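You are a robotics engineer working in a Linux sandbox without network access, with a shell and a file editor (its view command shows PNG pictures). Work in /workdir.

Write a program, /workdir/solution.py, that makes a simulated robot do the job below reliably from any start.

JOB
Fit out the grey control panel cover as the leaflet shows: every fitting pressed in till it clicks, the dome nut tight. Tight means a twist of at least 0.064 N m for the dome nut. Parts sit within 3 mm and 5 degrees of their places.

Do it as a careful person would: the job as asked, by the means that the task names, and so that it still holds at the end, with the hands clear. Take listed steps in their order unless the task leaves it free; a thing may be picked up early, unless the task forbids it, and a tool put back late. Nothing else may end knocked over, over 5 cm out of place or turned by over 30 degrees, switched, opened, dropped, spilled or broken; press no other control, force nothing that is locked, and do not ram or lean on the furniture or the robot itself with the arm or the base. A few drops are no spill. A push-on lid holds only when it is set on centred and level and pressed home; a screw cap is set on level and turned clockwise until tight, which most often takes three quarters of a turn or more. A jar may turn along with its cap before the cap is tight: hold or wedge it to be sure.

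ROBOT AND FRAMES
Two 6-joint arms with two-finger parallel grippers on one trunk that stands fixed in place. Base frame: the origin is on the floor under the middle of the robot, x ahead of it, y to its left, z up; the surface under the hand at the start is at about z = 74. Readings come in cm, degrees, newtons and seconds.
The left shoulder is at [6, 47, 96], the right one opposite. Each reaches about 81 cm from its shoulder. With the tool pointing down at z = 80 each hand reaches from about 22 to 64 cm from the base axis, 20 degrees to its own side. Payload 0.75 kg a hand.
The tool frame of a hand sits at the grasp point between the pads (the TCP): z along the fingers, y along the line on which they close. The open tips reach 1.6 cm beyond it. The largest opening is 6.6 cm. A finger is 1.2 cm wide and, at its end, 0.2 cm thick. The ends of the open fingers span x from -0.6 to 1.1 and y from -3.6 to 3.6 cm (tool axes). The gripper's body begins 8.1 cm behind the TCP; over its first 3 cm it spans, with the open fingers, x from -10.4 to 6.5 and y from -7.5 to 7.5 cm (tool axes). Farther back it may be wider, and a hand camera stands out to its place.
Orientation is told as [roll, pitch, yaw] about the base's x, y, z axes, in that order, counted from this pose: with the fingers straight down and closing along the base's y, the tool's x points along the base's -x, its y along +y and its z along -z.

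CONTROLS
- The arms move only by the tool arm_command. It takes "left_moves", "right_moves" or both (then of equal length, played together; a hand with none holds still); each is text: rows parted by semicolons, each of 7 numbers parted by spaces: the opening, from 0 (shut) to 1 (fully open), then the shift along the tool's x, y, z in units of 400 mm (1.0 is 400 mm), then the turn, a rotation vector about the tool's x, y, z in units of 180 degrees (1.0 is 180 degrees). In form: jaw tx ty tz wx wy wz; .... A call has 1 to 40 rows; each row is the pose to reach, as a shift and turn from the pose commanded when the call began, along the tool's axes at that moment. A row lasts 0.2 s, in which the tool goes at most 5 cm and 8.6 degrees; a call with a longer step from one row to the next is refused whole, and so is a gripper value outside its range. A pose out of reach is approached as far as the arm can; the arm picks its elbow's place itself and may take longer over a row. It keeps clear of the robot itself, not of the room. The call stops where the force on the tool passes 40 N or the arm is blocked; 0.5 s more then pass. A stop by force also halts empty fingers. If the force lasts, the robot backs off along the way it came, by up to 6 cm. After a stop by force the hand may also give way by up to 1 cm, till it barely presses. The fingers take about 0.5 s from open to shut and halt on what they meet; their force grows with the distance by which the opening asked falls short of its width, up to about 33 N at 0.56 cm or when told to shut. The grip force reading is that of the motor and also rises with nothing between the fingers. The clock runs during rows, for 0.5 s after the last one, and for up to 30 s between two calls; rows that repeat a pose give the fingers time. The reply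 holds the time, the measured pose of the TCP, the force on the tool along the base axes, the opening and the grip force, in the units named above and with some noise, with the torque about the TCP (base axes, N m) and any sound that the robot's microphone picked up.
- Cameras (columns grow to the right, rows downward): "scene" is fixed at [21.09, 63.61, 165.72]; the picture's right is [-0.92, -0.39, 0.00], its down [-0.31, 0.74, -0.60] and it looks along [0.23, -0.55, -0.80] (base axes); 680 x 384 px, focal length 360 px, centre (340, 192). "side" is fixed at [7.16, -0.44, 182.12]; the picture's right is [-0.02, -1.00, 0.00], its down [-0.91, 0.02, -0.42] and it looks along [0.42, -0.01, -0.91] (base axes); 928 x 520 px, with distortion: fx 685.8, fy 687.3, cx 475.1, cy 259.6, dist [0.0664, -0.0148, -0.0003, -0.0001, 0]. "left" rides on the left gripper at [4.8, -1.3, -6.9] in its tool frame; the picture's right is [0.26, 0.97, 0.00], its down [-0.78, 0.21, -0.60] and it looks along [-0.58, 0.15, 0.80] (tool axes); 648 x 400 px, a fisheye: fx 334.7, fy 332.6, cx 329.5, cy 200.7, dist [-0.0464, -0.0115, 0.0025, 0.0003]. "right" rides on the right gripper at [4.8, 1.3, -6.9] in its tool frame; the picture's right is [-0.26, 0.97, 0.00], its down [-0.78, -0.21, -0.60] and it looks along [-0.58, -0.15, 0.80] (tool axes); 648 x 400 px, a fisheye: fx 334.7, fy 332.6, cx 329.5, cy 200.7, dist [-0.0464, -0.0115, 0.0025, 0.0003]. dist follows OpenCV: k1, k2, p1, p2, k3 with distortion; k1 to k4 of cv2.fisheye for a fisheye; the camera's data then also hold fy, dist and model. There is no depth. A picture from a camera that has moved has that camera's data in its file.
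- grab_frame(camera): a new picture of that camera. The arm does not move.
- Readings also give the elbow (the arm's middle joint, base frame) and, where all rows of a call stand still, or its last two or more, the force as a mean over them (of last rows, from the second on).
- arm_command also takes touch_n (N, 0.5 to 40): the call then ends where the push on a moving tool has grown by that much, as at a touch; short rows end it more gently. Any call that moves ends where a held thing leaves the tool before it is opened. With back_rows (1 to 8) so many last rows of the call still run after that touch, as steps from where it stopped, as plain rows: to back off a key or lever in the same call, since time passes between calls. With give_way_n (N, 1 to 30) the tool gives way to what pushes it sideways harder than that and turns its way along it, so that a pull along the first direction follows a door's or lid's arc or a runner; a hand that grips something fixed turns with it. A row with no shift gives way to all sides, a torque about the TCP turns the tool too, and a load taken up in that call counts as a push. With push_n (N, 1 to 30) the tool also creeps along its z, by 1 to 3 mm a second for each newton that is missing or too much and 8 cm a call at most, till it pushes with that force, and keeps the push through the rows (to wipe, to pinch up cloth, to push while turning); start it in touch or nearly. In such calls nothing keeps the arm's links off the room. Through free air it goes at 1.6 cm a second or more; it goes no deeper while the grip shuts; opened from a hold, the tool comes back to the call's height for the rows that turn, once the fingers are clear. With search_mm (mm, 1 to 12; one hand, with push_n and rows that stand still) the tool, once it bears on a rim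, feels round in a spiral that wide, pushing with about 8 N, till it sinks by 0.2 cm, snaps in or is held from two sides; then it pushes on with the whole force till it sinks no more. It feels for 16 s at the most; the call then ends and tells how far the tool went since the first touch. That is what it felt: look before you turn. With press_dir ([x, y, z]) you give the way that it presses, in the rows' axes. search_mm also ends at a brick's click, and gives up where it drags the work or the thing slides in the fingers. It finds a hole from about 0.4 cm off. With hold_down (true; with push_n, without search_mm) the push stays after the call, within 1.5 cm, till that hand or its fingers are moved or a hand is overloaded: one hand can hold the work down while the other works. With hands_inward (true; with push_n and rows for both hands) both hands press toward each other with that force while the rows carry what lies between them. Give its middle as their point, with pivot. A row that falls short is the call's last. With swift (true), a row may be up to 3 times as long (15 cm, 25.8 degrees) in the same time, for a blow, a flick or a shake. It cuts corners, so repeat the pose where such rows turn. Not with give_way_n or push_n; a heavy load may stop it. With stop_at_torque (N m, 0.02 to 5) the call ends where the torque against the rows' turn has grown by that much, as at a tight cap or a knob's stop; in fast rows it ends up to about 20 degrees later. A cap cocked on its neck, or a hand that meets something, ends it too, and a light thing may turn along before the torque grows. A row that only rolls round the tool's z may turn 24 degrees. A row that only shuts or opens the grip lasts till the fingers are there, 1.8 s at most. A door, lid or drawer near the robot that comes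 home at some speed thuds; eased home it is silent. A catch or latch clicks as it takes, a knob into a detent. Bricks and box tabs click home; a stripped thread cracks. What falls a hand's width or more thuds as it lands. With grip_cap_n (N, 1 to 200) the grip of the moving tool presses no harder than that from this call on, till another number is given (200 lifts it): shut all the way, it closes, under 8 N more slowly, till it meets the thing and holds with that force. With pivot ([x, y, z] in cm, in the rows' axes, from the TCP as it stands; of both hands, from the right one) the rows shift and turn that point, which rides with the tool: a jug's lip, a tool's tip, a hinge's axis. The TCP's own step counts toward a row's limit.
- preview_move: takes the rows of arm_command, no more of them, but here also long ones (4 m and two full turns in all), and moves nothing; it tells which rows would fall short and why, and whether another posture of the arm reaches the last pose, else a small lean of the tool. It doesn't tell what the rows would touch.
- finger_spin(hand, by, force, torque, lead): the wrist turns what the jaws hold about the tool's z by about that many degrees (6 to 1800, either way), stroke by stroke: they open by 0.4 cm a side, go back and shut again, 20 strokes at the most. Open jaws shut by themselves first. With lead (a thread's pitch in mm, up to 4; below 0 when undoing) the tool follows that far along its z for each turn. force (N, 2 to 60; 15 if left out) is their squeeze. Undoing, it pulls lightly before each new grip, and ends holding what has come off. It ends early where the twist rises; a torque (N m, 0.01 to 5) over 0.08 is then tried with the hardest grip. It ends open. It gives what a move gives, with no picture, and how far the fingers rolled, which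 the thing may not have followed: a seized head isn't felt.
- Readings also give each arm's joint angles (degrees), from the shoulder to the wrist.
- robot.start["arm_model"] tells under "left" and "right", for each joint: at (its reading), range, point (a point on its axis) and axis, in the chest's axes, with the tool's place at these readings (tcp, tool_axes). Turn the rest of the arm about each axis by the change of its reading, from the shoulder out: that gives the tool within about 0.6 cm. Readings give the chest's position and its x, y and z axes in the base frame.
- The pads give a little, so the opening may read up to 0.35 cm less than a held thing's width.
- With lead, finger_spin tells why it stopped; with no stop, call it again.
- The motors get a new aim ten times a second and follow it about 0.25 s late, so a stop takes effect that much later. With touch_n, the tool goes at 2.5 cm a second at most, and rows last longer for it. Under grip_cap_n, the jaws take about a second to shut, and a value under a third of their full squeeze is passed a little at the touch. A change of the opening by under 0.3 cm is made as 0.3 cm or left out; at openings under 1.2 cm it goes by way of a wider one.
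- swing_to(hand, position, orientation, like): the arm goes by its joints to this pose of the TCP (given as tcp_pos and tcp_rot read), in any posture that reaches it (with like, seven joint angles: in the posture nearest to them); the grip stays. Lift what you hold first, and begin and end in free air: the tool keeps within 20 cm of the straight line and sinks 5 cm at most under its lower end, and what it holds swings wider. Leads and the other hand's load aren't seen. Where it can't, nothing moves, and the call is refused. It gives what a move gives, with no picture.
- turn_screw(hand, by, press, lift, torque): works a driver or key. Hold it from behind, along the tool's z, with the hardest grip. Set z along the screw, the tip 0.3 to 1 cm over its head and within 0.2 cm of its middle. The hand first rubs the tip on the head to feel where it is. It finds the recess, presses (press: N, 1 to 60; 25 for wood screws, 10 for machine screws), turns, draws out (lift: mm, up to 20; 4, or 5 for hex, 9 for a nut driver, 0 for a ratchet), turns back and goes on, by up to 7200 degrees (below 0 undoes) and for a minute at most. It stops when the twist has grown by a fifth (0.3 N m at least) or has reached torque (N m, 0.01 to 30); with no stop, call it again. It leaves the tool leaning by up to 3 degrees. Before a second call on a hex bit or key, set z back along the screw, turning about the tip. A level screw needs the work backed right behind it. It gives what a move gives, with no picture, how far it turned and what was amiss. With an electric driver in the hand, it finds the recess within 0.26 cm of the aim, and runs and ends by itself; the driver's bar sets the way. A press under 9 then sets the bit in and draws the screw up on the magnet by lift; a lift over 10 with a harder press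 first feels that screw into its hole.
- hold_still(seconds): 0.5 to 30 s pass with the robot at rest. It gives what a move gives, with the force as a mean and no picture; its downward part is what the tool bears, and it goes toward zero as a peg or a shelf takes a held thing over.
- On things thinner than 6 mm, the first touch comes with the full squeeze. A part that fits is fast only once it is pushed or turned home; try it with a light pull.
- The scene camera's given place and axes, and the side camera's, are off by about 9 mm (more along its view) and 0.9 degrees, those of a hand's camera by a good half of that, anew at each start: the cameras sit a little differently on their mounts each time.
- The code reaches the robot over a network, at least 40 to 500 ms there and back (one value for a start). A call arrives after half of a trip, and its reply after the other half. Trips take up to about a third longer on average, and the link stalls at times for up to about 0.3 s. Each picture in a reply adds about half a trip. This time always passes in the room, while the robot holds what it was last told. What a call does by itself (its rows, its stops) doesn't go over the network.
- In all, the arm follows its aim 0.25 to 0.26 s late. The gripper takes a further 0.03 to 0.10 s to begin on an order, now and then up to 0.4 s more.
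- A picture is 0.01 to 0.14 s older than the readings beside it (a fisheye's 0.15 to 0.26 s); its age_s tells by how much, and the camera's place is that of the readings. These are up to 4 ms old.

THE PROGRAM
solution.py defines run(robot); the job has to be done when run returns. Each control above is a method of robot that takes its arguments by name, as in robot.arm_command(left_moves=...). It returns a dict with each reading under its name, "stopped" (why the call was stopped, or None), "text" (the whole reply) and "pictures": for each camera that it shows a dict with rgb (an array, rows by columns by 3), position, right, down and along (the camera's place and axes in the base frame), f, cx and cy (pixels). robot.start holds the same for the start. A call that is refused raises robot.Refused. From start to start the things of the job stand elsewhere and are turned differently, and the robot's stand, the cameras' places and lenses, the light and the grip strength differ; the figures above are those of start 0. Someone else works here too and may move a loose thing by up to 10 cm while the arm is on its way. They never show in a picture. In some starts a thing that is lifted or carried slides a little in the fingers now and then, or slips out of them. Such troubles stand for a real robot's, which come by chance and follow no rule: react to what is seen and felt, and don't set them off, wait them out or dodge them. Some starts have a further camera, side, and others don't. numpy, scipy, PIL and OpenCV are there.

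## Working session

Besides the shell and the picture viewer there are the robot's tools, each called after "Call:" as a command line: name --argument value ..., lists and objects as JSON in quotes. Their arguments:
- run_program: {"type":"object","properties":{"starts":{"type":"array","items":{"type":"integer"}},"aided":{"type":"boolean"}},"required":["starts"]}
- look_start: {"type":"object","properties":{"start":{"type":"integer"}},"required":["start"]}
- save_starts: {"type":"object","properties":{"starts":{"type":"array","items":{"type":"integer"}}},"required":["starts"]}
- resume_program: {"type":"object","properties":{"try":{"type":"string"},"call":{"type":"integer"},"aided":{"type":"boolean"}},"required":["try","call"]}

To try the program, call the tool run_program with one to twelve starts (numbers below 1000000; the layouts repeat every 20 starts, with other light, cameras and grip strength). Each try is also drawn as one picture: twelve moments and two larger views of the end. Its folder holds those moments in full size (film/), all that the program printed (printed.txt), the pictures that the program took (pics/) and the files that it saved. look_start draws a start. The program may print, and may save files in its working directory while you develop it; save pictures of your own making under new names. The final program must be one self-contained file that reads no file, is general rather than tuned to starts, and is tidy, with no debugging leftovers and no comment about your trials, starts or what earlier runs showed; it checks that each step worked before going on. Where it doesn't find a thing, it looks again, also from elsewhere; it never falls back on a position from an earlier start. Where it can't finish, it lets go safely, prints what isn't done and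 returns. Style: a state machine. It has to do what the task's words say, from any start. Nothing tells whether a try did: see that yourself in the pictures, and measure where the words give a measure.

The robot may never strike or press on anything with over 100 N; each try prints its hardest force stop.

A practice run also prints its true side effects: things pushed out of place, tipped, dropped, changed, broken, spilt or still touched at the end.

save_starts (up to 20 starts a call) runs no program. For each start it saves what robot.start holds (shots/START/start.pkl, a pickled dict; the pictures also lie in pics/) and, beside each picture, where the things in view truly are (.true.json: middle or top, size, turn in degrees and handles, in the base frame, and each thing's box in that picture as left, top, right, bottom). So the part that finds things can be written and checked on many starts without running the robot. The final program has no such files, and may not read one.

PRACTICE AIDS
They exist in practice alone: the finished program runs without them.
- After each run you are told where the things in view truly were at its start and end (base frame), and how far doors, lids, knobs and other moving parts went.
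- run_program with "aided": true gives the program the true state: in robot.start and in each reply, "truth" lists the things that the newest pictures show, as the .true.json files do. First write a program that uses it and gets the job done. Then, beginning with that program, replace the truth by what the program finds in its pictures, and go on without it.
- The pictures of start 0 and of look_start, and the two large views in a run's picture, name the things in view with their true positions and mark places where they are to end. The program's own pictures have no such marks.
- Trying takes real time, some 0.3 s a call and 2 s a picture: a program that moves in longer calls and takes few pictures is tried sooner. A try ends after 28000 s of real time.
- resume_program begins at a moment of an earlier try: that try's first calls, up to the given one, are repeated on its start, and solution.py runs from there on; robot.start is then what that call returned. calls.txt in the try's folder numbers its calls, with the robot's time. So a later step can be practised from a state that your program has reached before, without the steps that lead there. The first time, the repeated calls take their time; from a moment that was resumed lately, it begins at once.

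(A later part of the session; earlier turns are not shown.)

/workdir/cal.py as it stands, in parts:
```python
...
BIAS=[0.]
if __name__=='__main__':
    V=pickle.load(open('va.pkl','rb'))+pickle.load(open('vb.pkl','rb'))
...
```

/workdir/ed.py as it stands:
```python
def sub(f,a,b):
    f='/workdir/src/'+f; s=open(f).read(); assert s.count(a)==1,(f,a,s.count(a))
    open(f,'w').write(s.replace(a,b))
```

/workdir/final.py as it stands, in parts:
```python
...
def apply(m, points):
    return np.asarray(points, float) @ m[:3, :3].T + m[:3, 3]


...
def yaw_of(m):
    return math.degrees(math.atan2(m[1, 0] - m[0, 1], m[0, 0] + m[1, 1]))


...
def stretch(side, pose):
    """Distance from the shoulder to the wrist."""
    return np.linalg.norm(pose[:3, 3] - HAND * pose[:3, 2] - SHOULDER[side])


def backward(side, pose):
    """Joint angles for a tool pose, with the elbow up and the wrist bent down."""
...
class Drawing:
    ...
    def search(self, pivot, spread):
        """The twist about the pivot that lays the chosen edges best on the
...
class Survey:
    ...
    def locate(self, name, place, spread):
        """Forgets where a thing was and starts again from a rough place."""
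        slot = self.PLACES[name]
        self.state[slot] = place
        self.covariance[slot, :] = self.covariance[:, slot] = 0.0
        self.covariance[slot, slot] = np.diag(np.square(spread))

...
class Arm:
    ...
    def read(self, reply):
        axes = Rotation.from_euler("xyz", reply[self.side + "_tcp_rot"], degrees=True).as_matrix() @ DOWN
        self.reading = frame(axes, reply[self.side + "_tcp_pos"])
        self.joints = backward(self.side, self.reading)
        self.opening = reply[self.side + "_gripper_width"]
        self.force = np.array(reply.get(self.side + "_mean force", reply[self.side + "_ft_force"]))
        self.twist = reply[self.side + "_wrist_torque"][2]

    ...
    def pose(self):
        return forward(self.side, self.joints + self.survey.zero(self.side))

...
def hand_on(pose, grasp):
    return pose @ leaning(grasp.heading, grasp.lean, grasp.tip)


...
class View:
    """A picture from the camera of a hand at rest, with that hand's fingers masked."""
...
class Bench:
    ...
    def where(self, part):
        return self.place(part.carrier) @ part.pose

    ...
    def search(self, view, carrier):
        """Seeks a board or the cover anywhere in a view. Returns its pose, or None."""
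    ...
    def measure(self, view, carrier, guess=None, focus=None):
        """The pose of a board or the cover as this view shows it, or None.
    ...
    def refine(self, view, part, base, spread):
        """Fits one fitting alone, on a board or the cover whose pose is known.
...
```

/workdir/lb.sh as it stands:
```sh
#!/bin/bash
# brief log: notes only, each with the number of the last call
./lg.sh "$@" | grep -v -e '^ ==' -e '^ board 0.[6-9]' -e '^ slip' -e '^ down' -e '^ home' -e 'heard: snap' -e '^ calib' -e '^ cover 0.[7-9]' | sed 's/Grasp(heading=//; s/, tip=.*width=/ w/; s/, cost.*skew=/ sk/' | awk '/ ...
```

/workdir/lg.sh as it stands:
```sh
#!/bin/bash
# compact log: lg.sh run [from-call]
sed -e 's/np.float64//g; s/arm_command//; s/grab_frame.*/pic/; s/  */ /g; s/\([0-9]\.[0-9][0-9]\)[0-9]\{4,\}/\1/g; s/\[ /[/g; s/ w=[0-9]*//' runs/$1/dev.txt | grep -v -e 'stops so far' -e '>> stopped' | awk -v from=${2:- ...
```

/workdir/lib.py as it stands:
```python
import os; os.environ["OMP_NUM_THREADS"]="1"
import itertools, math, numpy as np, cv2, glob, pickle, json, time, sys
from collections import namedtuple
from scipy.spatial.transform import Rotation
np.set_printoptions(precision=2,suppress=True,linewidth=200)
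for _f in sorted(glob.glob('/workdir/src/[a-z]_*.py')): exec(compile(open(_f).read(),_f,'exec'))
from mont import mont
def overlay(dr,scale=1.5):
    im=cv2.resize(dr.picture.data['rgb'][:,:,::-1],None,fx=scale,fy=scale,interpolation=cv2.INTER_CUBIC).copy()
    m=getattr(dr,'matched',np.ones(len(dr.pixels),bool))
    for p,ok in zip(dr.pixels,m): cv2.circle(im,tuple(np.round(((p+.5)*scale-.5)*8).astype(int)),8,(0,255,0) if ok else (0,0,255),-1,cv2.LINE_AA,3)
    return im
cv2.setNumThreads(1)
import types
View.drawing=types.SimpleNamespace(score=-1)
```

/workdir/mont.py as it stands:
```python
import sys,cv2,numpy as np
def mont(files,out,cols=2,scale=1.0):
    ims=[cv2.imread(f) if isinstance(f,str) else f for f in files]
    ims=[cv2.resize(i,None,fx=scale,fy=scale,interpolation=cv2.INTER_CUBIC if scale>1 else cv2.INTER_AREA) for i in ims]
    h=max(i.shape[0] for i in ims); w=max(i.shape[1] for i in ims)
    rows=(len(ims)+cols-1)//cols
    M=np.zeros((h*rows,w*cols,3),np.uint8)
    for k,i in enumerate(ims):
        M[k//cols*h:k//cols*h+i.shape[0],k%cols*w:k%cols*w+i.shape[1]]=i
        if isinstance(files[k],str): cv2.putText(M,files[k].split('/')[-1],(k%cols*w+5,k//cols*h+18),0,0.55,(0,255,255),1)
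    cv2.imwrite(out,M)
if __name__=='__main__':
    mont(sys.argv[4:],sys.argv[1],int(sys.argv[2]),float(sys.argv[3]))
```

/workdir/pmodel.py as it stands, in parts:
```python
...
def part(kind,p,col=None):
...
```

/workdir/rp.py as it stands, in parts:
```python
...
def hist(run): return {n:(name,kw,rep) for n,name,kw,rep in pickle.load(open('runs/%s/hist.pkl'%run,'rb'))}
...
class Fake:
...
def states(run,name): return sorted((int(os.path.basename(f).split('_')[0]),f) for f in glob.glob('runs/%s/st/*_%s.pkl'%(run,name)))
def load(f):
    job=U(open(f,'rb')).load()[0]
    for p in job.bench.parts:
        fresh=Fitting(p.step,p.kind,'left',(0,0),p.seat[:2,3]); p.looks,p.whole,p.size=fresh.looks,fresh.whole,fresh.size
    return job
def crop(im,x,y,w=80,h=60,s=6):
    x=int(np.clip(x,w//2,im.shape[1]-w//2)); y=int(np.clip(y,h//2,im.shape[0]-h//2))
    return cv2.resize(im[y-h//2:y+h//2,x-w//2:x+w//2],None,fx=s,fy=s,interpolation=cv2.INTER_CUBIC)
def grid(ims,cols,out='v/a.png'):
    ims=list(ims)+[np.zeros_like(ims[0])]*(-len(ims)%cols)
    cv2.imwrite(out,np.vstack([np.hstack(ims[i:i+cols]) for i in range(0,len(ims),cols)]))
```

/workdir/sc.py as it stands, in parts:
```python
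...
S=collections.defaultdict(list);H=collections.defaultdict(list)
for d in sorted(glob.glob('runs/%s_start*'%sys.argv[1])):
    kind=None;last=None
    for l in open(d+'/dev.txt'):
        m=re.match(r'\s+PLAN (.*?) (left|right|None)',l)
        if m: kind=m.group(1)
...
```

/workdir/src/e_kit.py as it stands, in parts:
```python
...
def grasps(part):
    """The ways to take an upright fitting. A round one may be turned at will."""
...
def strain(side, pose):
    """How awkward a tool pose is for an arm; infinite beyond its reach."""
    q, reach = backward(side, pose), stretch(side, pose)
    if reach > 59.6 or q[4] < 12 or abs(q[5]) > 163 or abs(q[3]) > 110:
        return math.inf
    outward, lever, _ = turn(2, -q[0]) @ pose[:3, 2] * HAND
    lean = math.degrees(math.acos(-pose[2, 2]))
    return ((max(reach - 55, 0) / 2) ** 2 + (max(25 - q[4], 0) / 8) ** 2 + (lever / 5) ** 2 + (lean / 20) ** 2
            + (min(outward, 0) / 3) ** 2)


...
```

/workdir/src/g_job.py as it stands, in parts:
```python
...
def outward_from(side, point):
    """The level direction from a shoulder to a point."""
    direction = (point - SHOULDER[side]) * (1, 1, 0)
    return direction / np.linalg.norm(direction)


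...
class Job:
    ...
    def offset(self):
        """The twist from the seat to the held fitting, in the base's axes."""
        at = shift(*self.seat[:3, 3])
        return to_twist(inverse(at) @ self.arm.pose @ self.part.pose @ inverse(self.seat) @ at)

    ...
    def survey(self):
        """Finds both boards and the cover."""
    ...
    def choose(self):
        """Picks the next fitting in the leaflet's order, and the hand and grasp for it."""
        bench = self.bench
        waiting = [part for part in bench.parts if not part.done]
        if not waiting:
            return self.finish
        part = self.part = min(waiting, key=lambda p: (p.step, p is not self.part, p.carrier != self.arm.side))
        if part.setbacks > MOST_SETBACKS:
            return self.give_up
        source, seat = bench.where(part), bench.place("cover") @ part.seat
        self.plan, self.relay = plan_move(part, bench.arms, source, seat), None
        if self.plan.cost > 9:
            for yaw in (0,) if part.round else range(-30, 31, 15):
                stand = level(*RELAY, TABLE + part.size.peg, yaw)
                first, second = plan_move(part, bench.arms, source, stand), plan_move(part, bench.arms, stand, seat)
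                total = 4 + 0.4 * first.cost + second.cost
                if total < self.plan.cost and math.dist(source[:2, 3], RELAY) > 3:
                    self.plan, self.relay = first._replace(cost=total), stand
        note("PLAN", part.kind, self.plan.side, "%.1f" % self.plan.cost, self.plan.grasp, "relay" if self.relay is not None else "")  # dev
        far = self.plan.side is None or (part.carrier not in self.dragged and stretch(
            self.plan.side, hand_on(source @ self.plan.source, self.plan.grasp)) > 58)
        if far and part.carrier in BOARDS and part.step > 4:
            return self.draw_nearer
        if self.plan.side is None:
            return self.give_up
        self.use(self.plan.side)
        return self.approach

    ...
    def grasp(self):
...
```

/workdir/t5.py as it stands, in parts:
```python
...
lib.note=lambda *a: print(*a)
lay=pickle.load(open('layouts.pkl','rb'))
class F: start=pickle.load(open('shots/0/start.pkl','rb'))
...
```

```bash
cd /workdir && cat > plt.py <<'E'
from rp import *
import lib
L=pickle.load(open('layouts.pkl','rb'))
lib.note=lambda *a:None
start=pickle.load(open(sorted(glob.glob('shots/*/start.pkl'))[0],'rb'))
class Rb: pass
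rb=Rb(); rb.start=start
def plan_all(k,jit=None):
    job=Job(rb); job.use=lambda s:None; b=job.bench; out=[]
    for n in ('left','right'):
        m=L[(k,'side',n)] if (k,'side',n) in L else L[(k,'scene',n)]
        b.survey.locate(n,(*m[:3,3],yaw_of(m)),(1,1,1,1))
    b.survey.locate('cover',(53.3,5.0,79.2,0),(1,1,1,1))
    while True:
        st=job.choose()
        if st.__name__=='finish': break
        p=job.part; pl=job.plan
        if st.__name__=='draw_nearer':
            side,place=p.carrier,b.where(p)[:3,3]
            d=np.clip(math.dist(place[:2],SHOULDER[side][:2])-56,2,10); by=-d*outward_from(side,apply(b.place(side),(*HANDLE[side],0)))
            out.append('DRAG%s%.0f'%(side[0],d)); 
            if side in job.dragged: p.setbacks+=3
            job.dragged[side]=by; b.survey.state[b.survey.PLACES[side]][:3]+=by; continue
        if st.__name__=='give_up': out.append('GIVEUP '+p.kind); p.done=True; continue
        h=hand_on(b.where(p)@pl.source,pl.grasp); wx=min((h[:3,3]-HAND*h[:3,2])[0],(h[:3,3]-12*h[:3,2])[0])
        if pl.cost>7 or wx<27: out.append('%s%s:%s%.0f/%d/x%.0f'%(p.kind[:3],'>' if job.relay is not None else '',pl.side[0],pl.cost,pl.grasp.lean,wx))
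        if job.relay is not None: b.put(p,'table',job.relay)
        else: p.done=True; p.carrier='cover'; p.pose=p.seat
    return out
if __name__=='__main__':
    for k in (map(int,sys.argv[1:]) if sys.argv[1:] else range(20)): print(k,' '.join(plan_all(k)),flush=True)
E
time python3 plt.py
```

```text
0 riv:r7/25/x33 gri:r14/30/x49 key>:r8/-5/x46 bez:l10/-25/x50 win>:r24/5/x60 win:l20/35/x33
1 riv:r7/25/x31 gri:r15/30/x46 key:r9/20/x44 bez>:l12/0/x50 bez:l8/25/x27 win>:r24/-5/x55 win:l20/35/x33
2 gri:r14/30/x51 key:r9/20/x50 bez:l10/-25/x47 win>:r24/5/x62 win:l20/35/x33
3 gri:r14/30/x54 key>:r8/-5/x51 bez:l10/-25/x53 DRAGr5 win>:r24/5/x61 win:l20/35/x33
4 riv:r7/25/x29 gri:r14/30/x45 key>:r8/-5/x42 bez:l10/20/x40 win>:r24/5/x58 win:l20/35/x33
5 riv:r7/25/x27 gri:r15/30/x42 key:r8/20/x39 bez:l10/25/x44 win>:r24/-5/x49 win:l20/35/x33
6 riv:r7/25/x33 gri:r14/30/x49 key:r9/20/x48 bez:l9/25/x46 win>:r24/-5/x60 win:l20/35/x33
7 gri:r14/30/x57 key>:r8/-5/x54 bez:l10/-25/x50 DRAGr7 win>:r24/5/x61 win:l20/35/x33
8 riv:r7/25/x34 gri:r14/30/x50 key>:r8/-5/x47 bez:l9/-25/x54 DRAGr2 win>:r24/5/x61 win:l20/35/x33
9 gri:r14/30/x52 key>:r8/-5/x49 bez:l9/20/x43 DRAGr3 win>:r24/5/x62 win:l20/35/x33
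10 gri:r15/35/x59 key>:r8/-5/x58 bez:l9/20/x43 DRAGr10 win>:r24/5/x62 win:l20/35/x33
11 riv:r7/25/x26 gri:r15/30/x41 key:r9/20/x39 bez:l9/25/x48 win>:r24/-5/x51 win:l20/35/x33
12 riv:r7/25/x25 gri:r16/30/x41 key:r8/20/x37 bez:l9/-25/x57 win>:r24/-5/x47 win:l20/35/x33
13 gri:r14/30/x52 key>:r8/-5/x49 bez:l9/20/x40 DRAGr3 win>:r24/5/x61 win:l20/35/x33
14 riv:r7/25/x33 gri:r14/30/x48 key>:r8/-5/x45 bez:l9/25/x51 win>:r24/5/x60 win:l20/35/x33
15 riv:r7/25/x27 gri:r14/30/x42 key:r9/20/x41 bez:l10/-25/x61 win>:r24/-5/x53 win:l20/35/x33
16 riv:r7/25/x33 gri:r14/30/x49 key:r9/20/x47 bez:l9/25/x56 win>:r24/-5/x59 win:l20/35/x33
17 gri:r14/35/x57 key>:r8/-5/x55 bez:l10/25/x45 DRAGr8 win>:r24/5/x62 win:l20/35/x33
18 riv:r8/25/x23 gri>:r19/-5/x47 gri:r15/30/x23 key>:r8/-5/x35 bez:l9/25/x51 win>:r24/5/x54 win:l20/35/x33
19 riv:r7/25/x29 gri:r14/30/x44 key:r9/20/x42 bez:l9/25/x56 win>:r24/-5/x54 win:l20/35/x33
real	1m17.560s
user	1m17.458s
sys	0m0.072s
```

```bash
cd /workdir && python3 - <<'E'
from ed import sub
sub('e_kit.py','''    q, reach = backward(side, pose), stretch(side, pose)
    if reach > 59.6 or q[4] < 12 or abs(q[5]) > 163 or abs(q[3]) > 110:
''','''    q, reach = backward(side, pose), stretch(side, pose)
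    from_trunk = min(pose[0, 3] - back * pose[0, 2] for back in (12.0, HAND))
    if reach > 59.6 or from_trunk < 24.5 or q[4] < 12 or abs(q[5]) > 163 or abs(q[3]) > 110:
''')
sub('e_kit.py','''            + (min(outward, 0) / 3) ** 2)''','''            + (min(outward, 0) / 3) ** 2 + max(26.5 - from_trunk, 0) ** 2)''')
E
python3 plt.py 18 12 11 5 1
python3 - <<'E'
import os; os.chdir('/workdir')
from plt import *
job=Job(rb); b=job.bench; m=L[(18,'side','right')]; b.survey.locate('right',(*m[:3,3],yaw_of(m)),(1,1,1,1)); b.survey.locate('cover',(53.3,5.0,79.2,0),(1,1,1,1))
p=b.parts[6]; src=b.where(p); seat=b.place('cover')@p.seat
for side in ('left','right'):
  for g in grasps(p):
    a,c=strain(side,hand_on(src,g)),strain(side,hand_on(seat,g))
    if c<30: print(side,g.heading,g.lean,'%.1f %.1f'%(a,c),backward(side,hand_on(src,g)),'%.1f'%stretch(side,hand_on(seat,g)))
E
```

```text
18 riv:r8/25/x28 GIVEUP grille key>:r8/-5/x35 bez:l9/25/x51 win>:r24/5/x54 win:l20/35/x33
12 riv:r8/25/x34 gri:r16/30/x41 key:r8/20/x37 bez:l9/-25/x57 win>:r24/-5/x47 win:l20/35/x33
11 riv:r8/25/x33 gri:r15/30/x41 key:r9/20/x39 bez:l9/25/x48 win>:r24/-5/x51 win:l20/35/x33
5 riv:r7/25/x27 gri:r15/30/x42 key:r8/20/x39 bez:l10/25/x44 win>:r24/-5/x49 win:l20/35/x33
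1 riv:r7/25/x31 gri:r15/30/x46 key:r9/20/x44 bez>:l12/0/x50 bez:l8/25/x27 win>:r24/-5/x55 win:l20/35/x33
right 180 -35 inf 9.2 [  27.55  -51.3   108.95 -159.76    2.8   161.17] 58.7
right 0 30 inf 9.3 [  27.49  -51.19  106.38   -9.64    4.89 -168.97] 59.5
right 0 35 inf 8.7 [  27.57  -51.24  109.97 -165.2     3.85  -13.37] 58.4
right 0 40 inf 9.0 [  27.64  -50.72  113.17 -174.68   12.49   -3.83] 57.3
```

```bash
cd /workdir && python3 - <<'E'
from ed import sub
sub('g_job.py','''range(-30, 31, 15):
                stand''','''range(-60, 61, 15):
                stand''')
sub('g_job.py','''total = 4 + 0.4 * first.cost + second.cost
''','''total = 4 + 0.4 * first.cost + second.cost + max(abs(yaw) - 30, 0) / 5
''')
E
sed -i "s|out.append('%s%s:%s%.0f/%d/x%.0f'%(p.kind\[:3\],'>' if job.relay is not None else ''|out.append('%s%s:%s%.0f/%d/x%.0f'%(p.kind[:3],'>%.0f'%yaw_of(job.relay) if job.relay is not None else ''|" plt.py; python3 plt.py 18 12 11 1 0 10; ./lb.sh 028_start104 | grep -A42 "PLAN bezel" | head -90
```

```text
18 riv:r8/25/x28 gri>45:r23/-5/x47 gri:r16/30/x25 key>30:r8/-5/x35 bez:l9/25/x51 win>0:r24/5/x54 win:l20/35/x33
12 riv:r8/25/x34 gri:r16/30/x41 key:r8/20/x37 bez:l9/-25/x57 win>0:r24/-5/x47 win:l20/35/x33
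11 riv:r8/25/x33 gri:r15/30/x41 key:r9/20/x39 bez:l9/25/x48 win>0:r24/-5/x51 win:l20/35/x33
1 riv:r7/25/x31 gri:r15/30/x46 key:r9/20/x44 bez>-30:l12/0/x50 bez:l8/25/x27 win>0:r24/-5/x55 win:l20/35/x33
0 riv:r7/25/x33 gri:r14/30/x49 key>30:r8/-5/x46 bez:l10/-25/x50 win>0:r24/5/x60 win:l20/35/x33
10 gri:r15/35/x59 key>30:r8/-5/x58 bez:l9/20/x43 DRAGr10 win>0:r24/5/x62 win:l20/35/x33
#334 PLAN bezel left 12.6 180, lean=0 w1.29, cost=0.0) relay
#337 left 0.88 surprise 0.7
#337 part 0.86 off [0.03 0.02 0.01 -0.03 0.22 0.02]
#337 miss [-0.19 -0.18 -0.18 -0.45 0.02 -0.04]
#340 opening 1.05 for 1.29
#343 held 0.69 [-0.03 -0.04 0.01 0.08 -0.12 -0.18]
#343 held 0.69 [-0.04 -0.05 0.02 0.06 -0.14 -0.18]
#345 stood [-0.09 0.08 -0.01 0.12 0.16 -0.32]
#348 PLAN bezel left 8.5 0, lean=25 w1.29, cost=0.0) 
#352 part 0.78 off [0.01 -0.03 0. -0.01 0. 0.05]
#352 miss [-0.1 0.34 0.03 -0.02 -0.05 -0.08]
#355 opening 1.05 for 1.29
#358 held 0.82 [-0.04 0.03 -0.03 -0.09 0.57 -0.14]
#358 vs survey [-0.01 0. -0.02 -0.14 0.15 -0.06] change [-0.03 -0.03 0.03]
#360 peck [0. 0.] landed [0.05 -0.13 0.66 -0.76 0.38 0.6 ] depth 0.34 Fz 7
#361 peck [0. 0.03] landed [-0.15 -0.19 0.93 -0.67 0.27 0.05] depth 0.07 Fz 12
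#362 peck [0. 0.03] landed [0.05 -0.03 0.53 -0.94 0.38 0.73] depth 0.47 Fz 6
#366 RESULT bezel False 3 []
#366 PUSH left 6.9 130, lean=-35 w5.54, cost=0.0)
#368 above [-0.02 -0.17 0.76]
#369 on [0.04 -0.2 0.76] [-10.7 9.2 11.1]
#370 force 12 [58.74 3.9 81.25] [12.4 -9.6 21. ]
#371 force 18 [58.71 3.94 81.24] [4.1 -4.3 25.2]
#372 force 24 [58.66 4. 81.23] [11.5 -9.4 30.5]
#373 t=757.6 l rows 4 p[58.0, 5.05, 82.5] F[-2.0, 1.0, 2.0] w5.55 g0 STOP stopped in row 4 (left hand): the force on the tool passed its limit at 46 N (the readings are from after the stop); the comma
#374 RESULT pushed bezel False
#377 cover 0.44 surprise -1.0
#378 RESULT seek bezel cover [58.57 4.45 79.25]
#381 still there? 0.49
#381 spot table [66.57 8.7 9.61] [66.53 8.49 75. ] 0.42
#381 spot table [67.02 5.25 9.61] [66.93 5.2 75. ] 0.45
#381 spot table [66.12 11.7 9.61] [66.11 11.99 75. ] 0.48
#381 spot table [67.47 1.8 9.61] [67.36 1.98 75. ] 0.42
#384 still there? 0.32
#384 spot table [67.17 1.95 9.61] [67.11 1.89 75. ] 0.60
#384 spot table [66.72 4.95 9.61] [66.74 4.7 75. ] 0.46
#384 spot table [67.47 -1.05 9.61] [67.5 -1.31 75. ] 0.67
#384 spot table [66.42 7.95 9.61] [66.43 8.14 75. ] 0.41
#384 PLAN bezel None inf None 
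#385 RESULT GIVE UP bezel table 6.55
#388 PLAN nut left 0.0 (157.5), lean=0 w2.5, cost=0.0) 
#391 left 0.79 surprise 0.9
#391 part 0.63 off [0.04 -0.06 0.02 0.08 0.02 -0.06]
#391 miss [-0.17 -0.14 0.04 -0.43 -0.16 0.33]
#394 opening 2.45 for 2.5
#397 held 0.97 [0.02 0. 0.04 -0.01 0.32 -0. ]
#397 vs survey [0.03 0.02 -0.04 0.1 -0.19 -0.01] change [-0.06 -0.01 0. ]
#399 >> heard: pop
#399 peck [0. 0.] landed [-0.03 0.07 0.01 0.1 -0.1 0.02] depth 0.39 Fz 6
#400 landed [-0.01 0.07 -0.03 -0.15 -0.29 0.03] [9.8 -8.9 10.6]
#406 regrip [-0.01 0.09 0.4 ] [-0. -0.02 -0.09] 2.45 ['pop', 'snap']
#410 turned 300 [-0.05 0.1 2.16] Fz 18 T 0.05 lag 0.4 2.4 ['pop', 'snap'] False
#416 regrip [-0.07 0.08 -0.03] [-0.03 0.1 -0.25] 2.45 ['pop', 'snap']
#420 turned 615 [-0.19 0.13 1.58] Fz 14 T 0.07 lag 0.7 2.4 ['pop', 'snap'] False
#426 regrip [0.01 -0.03 0.02] [-0.13 0.18 -0.39] 2.45 ['pop', 'snap']
#430 turned 931 [-0.13 0.12 1.52] Fz 14 T 0.06 lag 0.4 2.4 ['pop', 'snap'] False
#436 regrip [0.09 0.01 0.15] [0.06 -0.23 -0.1 ] 2.48 ['pop', 'snap']
#440 turned 1020 [-0.3 -0.11 2.01] Fz 18 T 0.09 lag 0.5 2.4 ['pop', 'snap'] False
#442 turned 1057 [-0.34 0.12 1.96] Fz 20 T 0.13 lag 0.8 2.4 ['pop', 'snap'] False
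#444 t=915.4 {'stop_at_torque': 0.1} l rows 39 p[47.82, 14.38, 82.61] F[-0.1, 0.3, 2.1] w2.40 g32 STOP stopped in row 21 (left hand): the torque grew by the amount asked; the commanded pose is now the
#444 turned 1075 [-0.33 0.23 1.98] Fz 2 T -0.01 lag 0.0 2.4 ['pop', 'snap'] True
#446 twist 0.09 lag 0.55 moved 0.25 2.4
#447 twist 0.09 lag 1.24 moved 0.36 2.4
#448 twist 0.15 lag 1.37 moved 1.03 2.4
#449 twist 0.14 lag 1.26 moved 1.93 2.4
#450 twist 0.14 lag 1.38 moved 2.62 2.4
#451 twist 0.19 lag 1.28 moved 3.52 2.4
#452 twist 0.16 lag 1.28 moved 3.52 2.4
#453 twist 0.16 lag 1.50 moved 4.10 2.4
#454 twist 0.19 lag 1.40 moved 4.99 2.4
#455 twist 0.16 lag 1.40 moved 4.99 2.4
#456 twist 0.13 lag 1.22 moved 5.97 2.4
#457 twist 0.19 lag 1.14 moved 6.86 2.4
#458 twist 0.15 lag 1.14 moved 6.85 2.4
#459 twist 0.18 lag 1.65 moved 7.15 2.4
#461 t=937.2 {'stop_at_torque': 0.1} l rows 39 p[47.86, 14.42, 82.59] F[0.7, -0.1, 1.7] w2.40 g32 STOP stopped in row 4 (left hand): the torque grew by the amount asked; the commanded pose is now the 
#461 turned 1082 [-0.29 0.27 1.97] Fz 2 T 0.02 lag 0.0 2.4 ['pop', 'snap'] True
#463 twist 0.07 lag 0.89 moved -0.09 2.4
#464 twist 0.2 lag 1.39 moved 0.20 2.4
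#465 twist 0.16 lag 1.30 moved 0.30 2.4
#466 twist 0.25 lag 2.00 moved 0.40 2.4
```

```bash
cd /workdir && ./lg.sh 028_start104 360 377 | cut -c1-170; python3 -c "
from rp import *
ims=[cv2.imread('runs/028_start104/ov/358_cover.jpg'),cv2.imread('runs/028_start104/ov/377_cover.jpg')]
grid(ims,1)"
```

```text
#360 t=728.7 l rows 14 p[58.04, 8.72, 81.44] F[-2.4, 4.2, 7.2] w1.05 g33
 peck [0. 0.] landed [0.05 -0.13 0.66 -0.76 0.38 0.6 ] depth 0.34 Fz 7
 == insert
#361 t=732.2 l rows 14 p[57.88, 8.66, 81.71] F[2.0, -2.7, 11.7] w1.05 g33
 peck [0. 0.03] landed [-0.15 -0.19 0.93 -0.67 0.27 0.05] depth 0.07 Fz 12
 == insert
#362 t=735.7 l rows 14 p[58.03, 8.82, 81.3] F[-1.0, 3.4, 5.9] w1.07 g33
 peck [0. 0.03] landed [0.05 -0.03 0.53 -0.94 0.38 0.73] depth 0.47 Fz 6
 == press
#363 t=737.5 l rows 5 p[58.19, 8.36, 81.3] F[-19.4, 17.5, 6.8] w1.07 g32
 home [0.19 -0.49 0.52 -0.7 -0.42 0.15] [-19.4 17.5 6.8]
 == release
#364 t=738.6 l rows 2 p[58.18, 8.23, 81.5] F[-15.9, 14.2, 1.3] w1.05 g33
#365 t=739.9 l rows 2 p[58.14, 8.19, 81.49] F[-9.43, 8.58, 0.67] w2.05 g0
#366 t=741.2 l rows 3 p[58.11, 8.18, 83.53] F[1.3, -0.3, -5.4] w2.05 g0
 RESULT bezel False 3 []
 == push
 PUSH left 6.9 Grasp(heading=130, lean=-35, tip=array([0.32, -0.38, 1.29]), width=5.54, cost=0.0)
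#367 t=748.8 l rows 34 p[58.27, 4.82, 82.67] F[-0.14, -0.1, 3.17] w5.55 g0
#368 t=749.9 l rows 2 p[58.3, 4.84, 82.5] F[6.1, -4.4, 6.8] w5.58 g0
 above [-0.02 -0.17 0.76]
#369 t=751.6 l rows 5 p[58.35, 4.81, 82.5] F[-10.7, 9.2, 11.1] w5.60 g1
 on [0.04 -0.2 0.76] [-10.7 9.2 11.1]
#370 t=753.1 l rows 4 p[58.18, 4.82, 82.48] F[12.4, -9.6, 21.0] w5.58 g0
 force 12 [58.74 3.9 81.25] [12.4 -9.6 21. ]
#371 t=754.6 l rows 4 p[58.15, 4.86, 82.47] F[4.1, -4.3, 25.2] w5.58 g0
 force 18 [58.71 3.94 81.24] [4.1 -4.3 25.2]
#372 t=756.1 l rows 4 p[58.11, 4.92, 82.47] F[11.5, -9.4, 30.5] w5.55 g0
 force 24 [58.66 4. 81.23] [11.5 -9.4 30.5]
#373 t=757.6 l rows 4 p[58.0, 5.05, 82.5] F[-2.0, 1.0, 2.0] w5.55 g0 STOP stopped in row 4 (left hand): the force on the tool passed its limit at 46 N (the readings are f
#374 t=758.9 l rows 3 p[58.02, 4.95, 85.21] F[5.3, -4.4, -6.0] w5.55 g0
 RESULT pushed bezel False
 == inspect
#375 t=760.2 l rows 2 p[58.14, 5.1, 85.29] F[1.66, -1.27, -6.65] w6.55 g0
#376 t=761.3 l rows 1 p[58.14, 5.07, 85.36] F[1.2, -0.17, -6.6] w6.55 g0
#377 t=761.3 pic
 cover 0.44 surprise -1.0
 == seek
```

View /workdir/v/a.png

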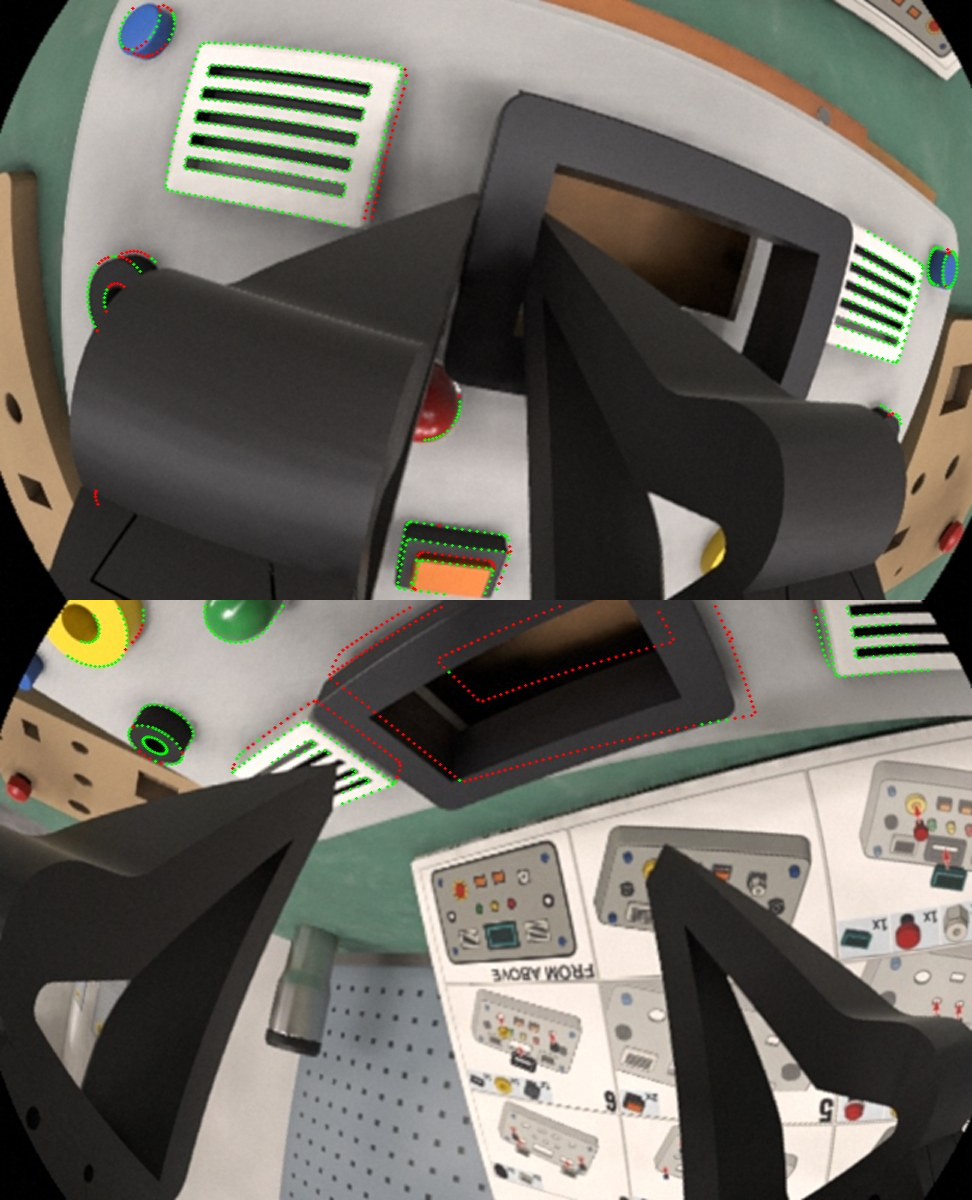

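```bash
cd /workdir && cat > kd.py <<'E'
# per-kind digest: kd.py NNN kind
import re,glob,sys
for d in sorted(glob.glob('runs/%s_start*'%sys.argv[1])):
    kind=None;o=[]
    for l in open(d+'/dev.txt'):
        l=re.sub(r'\s+',' ',l).replace('[ ','[').replace(' ]',']').strip()
        m=re.match(r'PLAN (.*?) (left|right|None)',l)
        if m:
            kind=m.group(1)
            if kind==sys.argv[2] and 'relay' not in l: o.append('\n  '+m.group(2)[0]+re.search(r'heading=[^,]*, lean=-?\d+|None',l).group(0).replace('heading=','').replace(' lean=',''))
        if kind!=sys.argv[2]: continue
        m=re.match(r'peck .* landed \[(\S+) (\S+) .*depth (\S+) Fz (\S+)',l)
        if m: o.append('p(%s,%s)%s/%s'%m.groups())
        m=re.match(r'home \[(\S+) (\S+) (\S+).*\] \[\S+ \S+ (\S+)\]',l)
        if m: o.append('H(%s,%s,%s)%s'%m.groups())
        m=re.match(r'on \[(\S+) (\S+) (\S+)\]',l)
        if m: o.append('on'+m.group(3))
        m=re.match(r'force (\d+)',l)
        if m: o.append('f'+m.group(1))
        if 'STOP' in l: o.append('STOP')
        if l.startswith('RESULT'): o.append('<'+l[7:60].replace(sys.argv[2],'')+'>')
    print(d[-3:],' '.join(o)[:int(sys.argv[3]) if len(sys.argv)>3 else 700])
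E
python3 kd.py 028 bezel 500; python3 kd.py 028 window
```

```text
104 
  l0,25 p(0.05,-0.13)0.34/7 p(-0.15,-0.19)0.07/12 p(0.05,-0.03)0.47/6 H(0.19,-0.49,0.52)6.8 < False 3 []> on0.76 f12 f18 f24 STOP <pushed  False> <seek  cover [58.57 4.45 79.25]> 
  NNone <GIVE UP  table 6.55>
105 
  l180,-20 p(-0.08,-0.15)0.18/11 p(-0.08,0.07)0.23/8 p(-0.04,-0.17)0.24/10 p(-0.02,-0.06)0.29/10 p(0.03,0.09)0.32/11 p(0.05,0.15)1.04/7 H(0.04,0.16,-0.02)-0.2 < False 6 []> on0.12 f12 f18 f24 <pushed  True>
106 
  l0,25 p(-0.01,0.15)0.85/4 H(0.06,0.12,0.1)-1.6 < False 1 []> on0.22 f12 f18 <pushed  True>
108 
  l180,-25 p(0.09,0.1)0.56/4 H(0.25,0.04,0.22)2.7 < False 1 []> on0.11 f12 f18 <pushed  True>
111 
  l180,-20 STOP <seek  hand [56.53 42.96 85.11]> 
  l0,25 <seek  left [55.44 45.3 77.2]> 
  l0,25 p(0.16,0.2)0.43/6 H(0.24,0.12,0.14)8.5 < False 1 []> on0.17 f12 f18 f24 <pushed  True>
112 
  l180,-20 p(0.07,0.12)0.70/12 H(0.11,0.12,0.25)6.9 < False 1 []> on0.17 f12 f18 f24 <pushed  True>
113 
  l0,20 p(0.01,0.11)0.67/5 H(0.19,-0.01,0.2)5. < False 1 []> on0.11 f12 f18 <pushed  True>
114 
  l180,-20 p(0.08,0.18)0.67/15 H(0.18,0.15,0.35)9.6 < False 1 []> on0.17 f12 f18 f24 <pushed  True>
115 
  l180,-20 p(0.15,-0.07)0.06/8 p(-0.04,-0.02)0.32/4 H(0.08,-0.15,0.54)6.4 < False 2 []> on0.77 f12 f18 f24 <pushed  True>
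116 
  l0,25 p(0.03,0.07)-0.07/12 p(0.04,-0.05)-0.01/10 p(-0.11,-0.11)0.01/10 p(-0.22,0.12)0.00/11 p(-0.07,0.12)0.05/10 p(-0.06,-0.01)0.00/11 p(0.02,0.18)0.63/2 H(0.11,0.1,0.08)7.5 < False 7 []> on0.23 f12 f18 <pushed  True>
118 
  l180,-20 <GIVE UP  hand 1.05>
119 
  l0,25 p(0.03,0.21)0.64/5 H(0.11,0.13,0.12)8. < False 1 []> on0.17 f12 f18 <pushed  True>
104 
  l270,35 p(0.09,-0.03)0.00/13 p(0.02,0.09)0.03/13 p(0.04,0.01)-0.01/12 p(-0.02,-0.01)-0.01/11 p(0.03,0.19)-0.00/12 p(0.,-0.02)0.01/12 p(-0.43,-0.27)0.05/12 p(-0.24,-0.17)0.03/12 p(-0.29,-0.07)0.04/11 p(-0.18,-0.03)0.06/11 p(-0.06,-0.15)0.06/14 p(-0.31,0.05)0.06/12 p(-0.03,0.19)0.78/4 H(0.08,0.1,0.11)1.5 < False 13 []> on0.52 f12 <pushed  True>
105 
  l270,35 p(-0.,0.17)1.22/4 H(0.12,0.05,0.11)-3.5 < False 1 []> on0.42 f12 <pushed  True>
106 
  l270,40 p(-0.11,0.13)1.21/5 H(0.01,0.09,0.02)-3.9 < False 1 []> on0.37 f12 f18 f24 <pushed  True>
108 
  l270,40 p(-0.03,0.21)1.01/5 H(0.02,0.19,0.11)5.4 < False 1 []> on0.41 f12 f18 f24 <pushed  True>
111 
  l270,30 p(-0.03,0.23)1.02/8 H(-0.01,0.21,0.25)-0.7 < False 1 []> on1.1 f12 f18 STOP <pushed  False> <inspect 0.92 [-0.02 0.08 0.78 -9.43 0.05 1.32]> 
  l270,30 p(0.,0.04)1.13/1 H(0.04,-0.01,0.12)5.7 < False 1 []> on0.39 f12 <pushed  True>
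112 
  l270,30 p(-0.,0.37)1.23/5 H(-0.,0.28,0.2)-2.3 < False 1 []> on1.11 f12 f18 f24 STOP <pushed  False> <inspect 0.90 [-0.04 -0.14 0.87 -10.95 0.45 0.86]> 
  l270,35 p(-0.01,0.16)1.17/4 H(0.1,0.07,0.18)3.6 < False 1 []> on0.36 f12 <pushed  True>
113 
  l270,35 p(-0.12,0.42)1.27/4 H(-0.09,0.36,0.09)-2.1 < False 1 []> on1.2 f12 f18 STOP <pushed  False> <inspect 0.97 [-0.03 -0.06 0.81 -9.63 -0.03 1.56]> 
  l270,35 p(-0.04,0.04)0.85/4 H(0.04,0.01,0.16)5.8 < False 1 []> on0.43 f12 f18 f24 <pushed  True>
114 
  l270,30 p(-0.02,0.23)1.08/3 H(0.04,0.2,0.08)-2.6 < False 1 []> on0.32 f12 <pushed  True>
115 
  l270,30 p(0.06,0.67)1.43/4 H(0.09,0.65,0.08)-1.8 < False 1 []> on1.22 f12 f18 f24 STOP <pushed  False> <inspect 0.95 [-0.03 0.09 0.76 -9.7 0.26 1.08]> 
  l270,30 p(0.03,0.15)1.01/5 H(0.15,0.08,0.1)8. < False 1 []> on0.52 f12 <pushed  True>
116 
  l270,35 p(0.03,0.14)0.90/4 H(0.13,0.12,0.05)5.9 < False 1 []> on0.42 f12 <pushed  True>
118 
  l270,35 p(-2.4,1.73)0.53/5 H(-2.29,1.65,0.83)4.6 < False 1 []> on0.89 f12 f18 f24 f30 <pushed  False> <seek  cover [58.35 5.45 80.51]> <GIVE UP  None 6.57>
119 
  l270,35 p(0.04,0.11)1.10/4 H(0.21,-0.02,0.38)-1.8 < False 1 []> on0.49 f12 <pushed  True>
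```

```bash
cd /workdir && cat > bias.py <<'E'
from rp import *
import re,collections
D=collections.defaultdict(list)
for d in sorted(glob.glob('runs/%s_start*'%sys.argv[1])):
    run=d[5:]
    if run.endswith('118'): continue
    for n,f in states(run,'release'):
        j=load(f); 
        if j.part.kind=='nut': continue
        o=j.offset(); out=outward_from(j.arm.side,j.seat[:3,3]); tan=np.cross(out,(0,0,1))
        D[(j.part.kind,j.arm.side,tuple(np.round(j.part.seat[:2,3])))].append((o[:3]@out,o[:3]@tan,o[2],j.pecks,j.misses[0]@out[:2],j.misses[0]@tan[:2],j.plan.grasp.lean))
for k,v in D.items():
    v=np.array(v); print('%-12s %-5s %-12s n%2d'%(k[0],k[1],np.array(k[2]),len(v)),'home r,t',np.median(v[:,:2],0),'sd',v[:,:2].std(0),'z %.2f'%np.median(v[:,2]),'first',np.median(v[:,4:6],0),'pecks',v[:,3].astype(int))
E
python3 bias.py 028
```

```text
rivet        left  [ 8. 15.]    n11 home r,t [-0.18 -0.04] sd [0.08 0.03] z 0.09 first [-0.21 -0.01] pecks [1 2 1 2 1 1 1 3 1 1 2]
rivet        left  [-8. 15.]    n11 home r,t [-0.03 -0.03] sd [0.03 0.03] z -0.01 first [-0.06 -0.03] pecks [2 1 1 1 1 2 1 1 1 2 1]
rivet        right [  8. -15.]  n11 home r,t [-0.45 -0.05] sd [0.13 0.06] z 0.11 first [0.08 0.04] pecks [2 1 6 1 2 2 3 3 2 7 3]
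rivet        right [ -8. -15.]  n11 home r,t [-0.06 -0.02] sd [0.05 0.03] z -0.04 first [-0.1  -0.02] pecks [2 1 1 1 1 1 1 1 1 1 1]
grille       right [  5. -10.]  n11 home r,t [0.09 0.02] sd [0.05 0.02] z 0.00 first [0.01 0.06] pecks [1 1 1 1 1 1 2 1 1 1 1]
grommet      right [  0. -14.]  n11 home r,t [-0.03  0.02] sd [0.06 0.04] z 0.08 first [-0.07  0.02] pecks [1 1 1 1 1 1 1 1 2 2 2]
grille       left  [ 5. 10.]    n11 home r,t [-0.18  0.  ] sd [0.06 0.07] z 0.07 first [-0.16  0.03] pecks [2 4 2 1 2 1 1 1 4 1 1]
grommet      left  [ 0. 14.]    n11 home r,t [ 0.02 -0.01] sd [0.11 0.04] z 0.01 first [-0.02 -0.03] pecks [1 2 1 1 1 3 1 1 1 2 1]
green lamp   left  [-1. -4.]    n11 home r,t [-0.1   0.04] sd [0.14 0.05] z 0.01 first [-0.2   0.02] pecks [ 1  1  1  1  9  1 12  1  1  1  1]
yellow lamp  left  [-1.  0.]    n 9 home r,t [-0.09 -0.  ] sd [0.09 0.02] z 0.06 first [-0.11  0.  ] pecks [2 2 1 1 1 1 1 1 2]
red lamp     left  [-1.  4.]    n11 home r,t [-0. -0.] sd [0.12 0.03] z -0.07 first [-0.08 -0.01] pecks [1 1 1 1 2 1 1 4 1 1 2]
key          left  [-6.  3.]    n11 home r,t [-0.02 -0.03] sd [0.05 0.02] z -0.03 first [-0.03 -0.02] pecks [2 4 1 1 1 1 1 1 2 1 1]
key          right [-6. -3.]    n10 home r,t [-0.15  0.13] sd [0.06 0.06] z -0.00 first [-0.09  0.08] pecks [1 1 1 2 1 2 3 1 2 2]
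collar       right [-5. -9.]    n11 home r,t [-0.06 -0.05] sd [0.08 0.04] z 0.05 first [-0.1  -0.03] pecks [1 1 1 1 1 2 2 1 1 1 1]
gland        left  [-5.  9.]    n11 home r,t [-0.04 -0.06] sd [0.06 0.04] z -0.02 first [-0.06 -0.03] pecks [1 1 1 1 4 1 2 1 1 1 2]
bezel        left  [5. 0.]      n11 home r,t [ 0.04 -0.15] sd [0.14 0.14] z 0.20 first [-0.02 -0.13] pecks [3 6 1 1 1 1 1 1 2 7 1]
stop button  right [-5. -9.]    n11 home r,t [-0.08  0.03] sd [0.08 0.04] z 0.06 first [0.17 0.09] pecks [2 1 2 2 2 1 3 2 2 3 2]
window       left  [5. 0.]      n15 home r,t [-0.01 -0.15] sd [0.13 0.12] z 0.11 first [-0.11 -0.13] pecks [13  1  1  1  1  1  1  1  1  1  1  1  1  1  1]
key          left  [-6. -3.]    n 1 home r,t [-0.03 -0.06] sd [0. 0.] z -0.07 first [-0.03 -0.  ] pecks [1]
```

```bash
cd /workdir && cat >> rp.py <<'E'
import lib
lib.note=lambda *a:None; lib.sketch=lambda *a:None
def view_at(run,job,n):
    h=hist(run); side=h[n][1]['camera']; arm=job.bench.arms[side]
    arm.read(h[n-1][2]); arm.send=lambda *a,**k:None
    return View(Fake(run,n),arm)
def sights(run):
    """(job, picture number) for the first picture of each approach"""
    h=hist(run)
    for n,f in states(run,'approach'):
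        m=next((k for k in range(n+1,n+8) if k in h and h[k][0]=='grab_frame'),None)
        if m: yield load(f),m
E
cat > t18.py <<'E'
from rp import *
ims=[]
for run in ('028_start105','028_start108','028_start113','028_start116'):
    for job,n in sights(run):
        if job.part.kind in ('nut','yellow lamp') and job.part.carrier in BOARDS and job.part.setbacks==0:
            v=view_at(run,job,n); b=job.bench; base=b.measure(v,job.part.carrier)
            pose,s=b.refine(v,job.part,base,(0.1,0.1,0.01,0.1,0.1,0.5*job.part.play))
            d=v.drawing; c=d.pixels[d.chosen].mean(0)
            print(run,job.part.kind,'%.2f'%s,[(d.patches[l].colour,np.median(v.picture.rgb[d.labels==l],0)/v.picture.gain) for l in np.unique(d.label[d.chosen])])
            ims.append(crop(overlay(d,3),*(c*3),300,270,1))
grid(ims,4)
E
python3 t18.py
```

```text
028_start105 yellow lamp 0.42 [('yellow', array([179.77, 133.33,  33.51], dtype=float32))]
028_start105 nut 0.54 [('steel side', array([127.6 , 106.1 ,  84.36], dtype=float32)), ('steel side', array([142.92, 124.39, 101.41], dtype=float32)), ('steel', array([154.15, 137.2 , 118.46], dtype=float32)), ('board side', array([47.98, 42.07, 34.1 ], dtype=float32))]
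028_start108 yellow lamp 0.30 [('yellow', array([177.51, 131.95,  37.06], dtype=float32))]
028_start108 nut 0.42 [('steel side', array([128.41, 107.89,  84.63], dtype=float32)), ('steel', array([145.79, 128.95, 108.92], dtype=float32)), ('board side', array([30.9 , 27.19, 21.16], dtype=float32))]
028_start113 yellow lamp 0.68 [('yellow', array([224.78, 166.67,  42.24], dtype=float32))]
028_start113 nut 0.71 [('steel side', array([170.01, 144.9 , 120.47], dtype=float32)), ('steel', array([208.99, 185.71, 161.25], dtype=float32)), ('board side', array([61.18, 51.53, 42.19], dtype=float32))]
028_start116 yellow lamp 0.22 [('yellow', array([152.81, 111.72,  32.38], dtype=float32))]
028_start116 nut 0.64 [('steel side', array([140.27, 118.56,  96.6 ], dtype=float32)), ('steel', array([177.75, 159.88, 138.6 ], dtype=float32)), ('board side', array([57.17, 48.95, 42.42], dtype=float32))]
```

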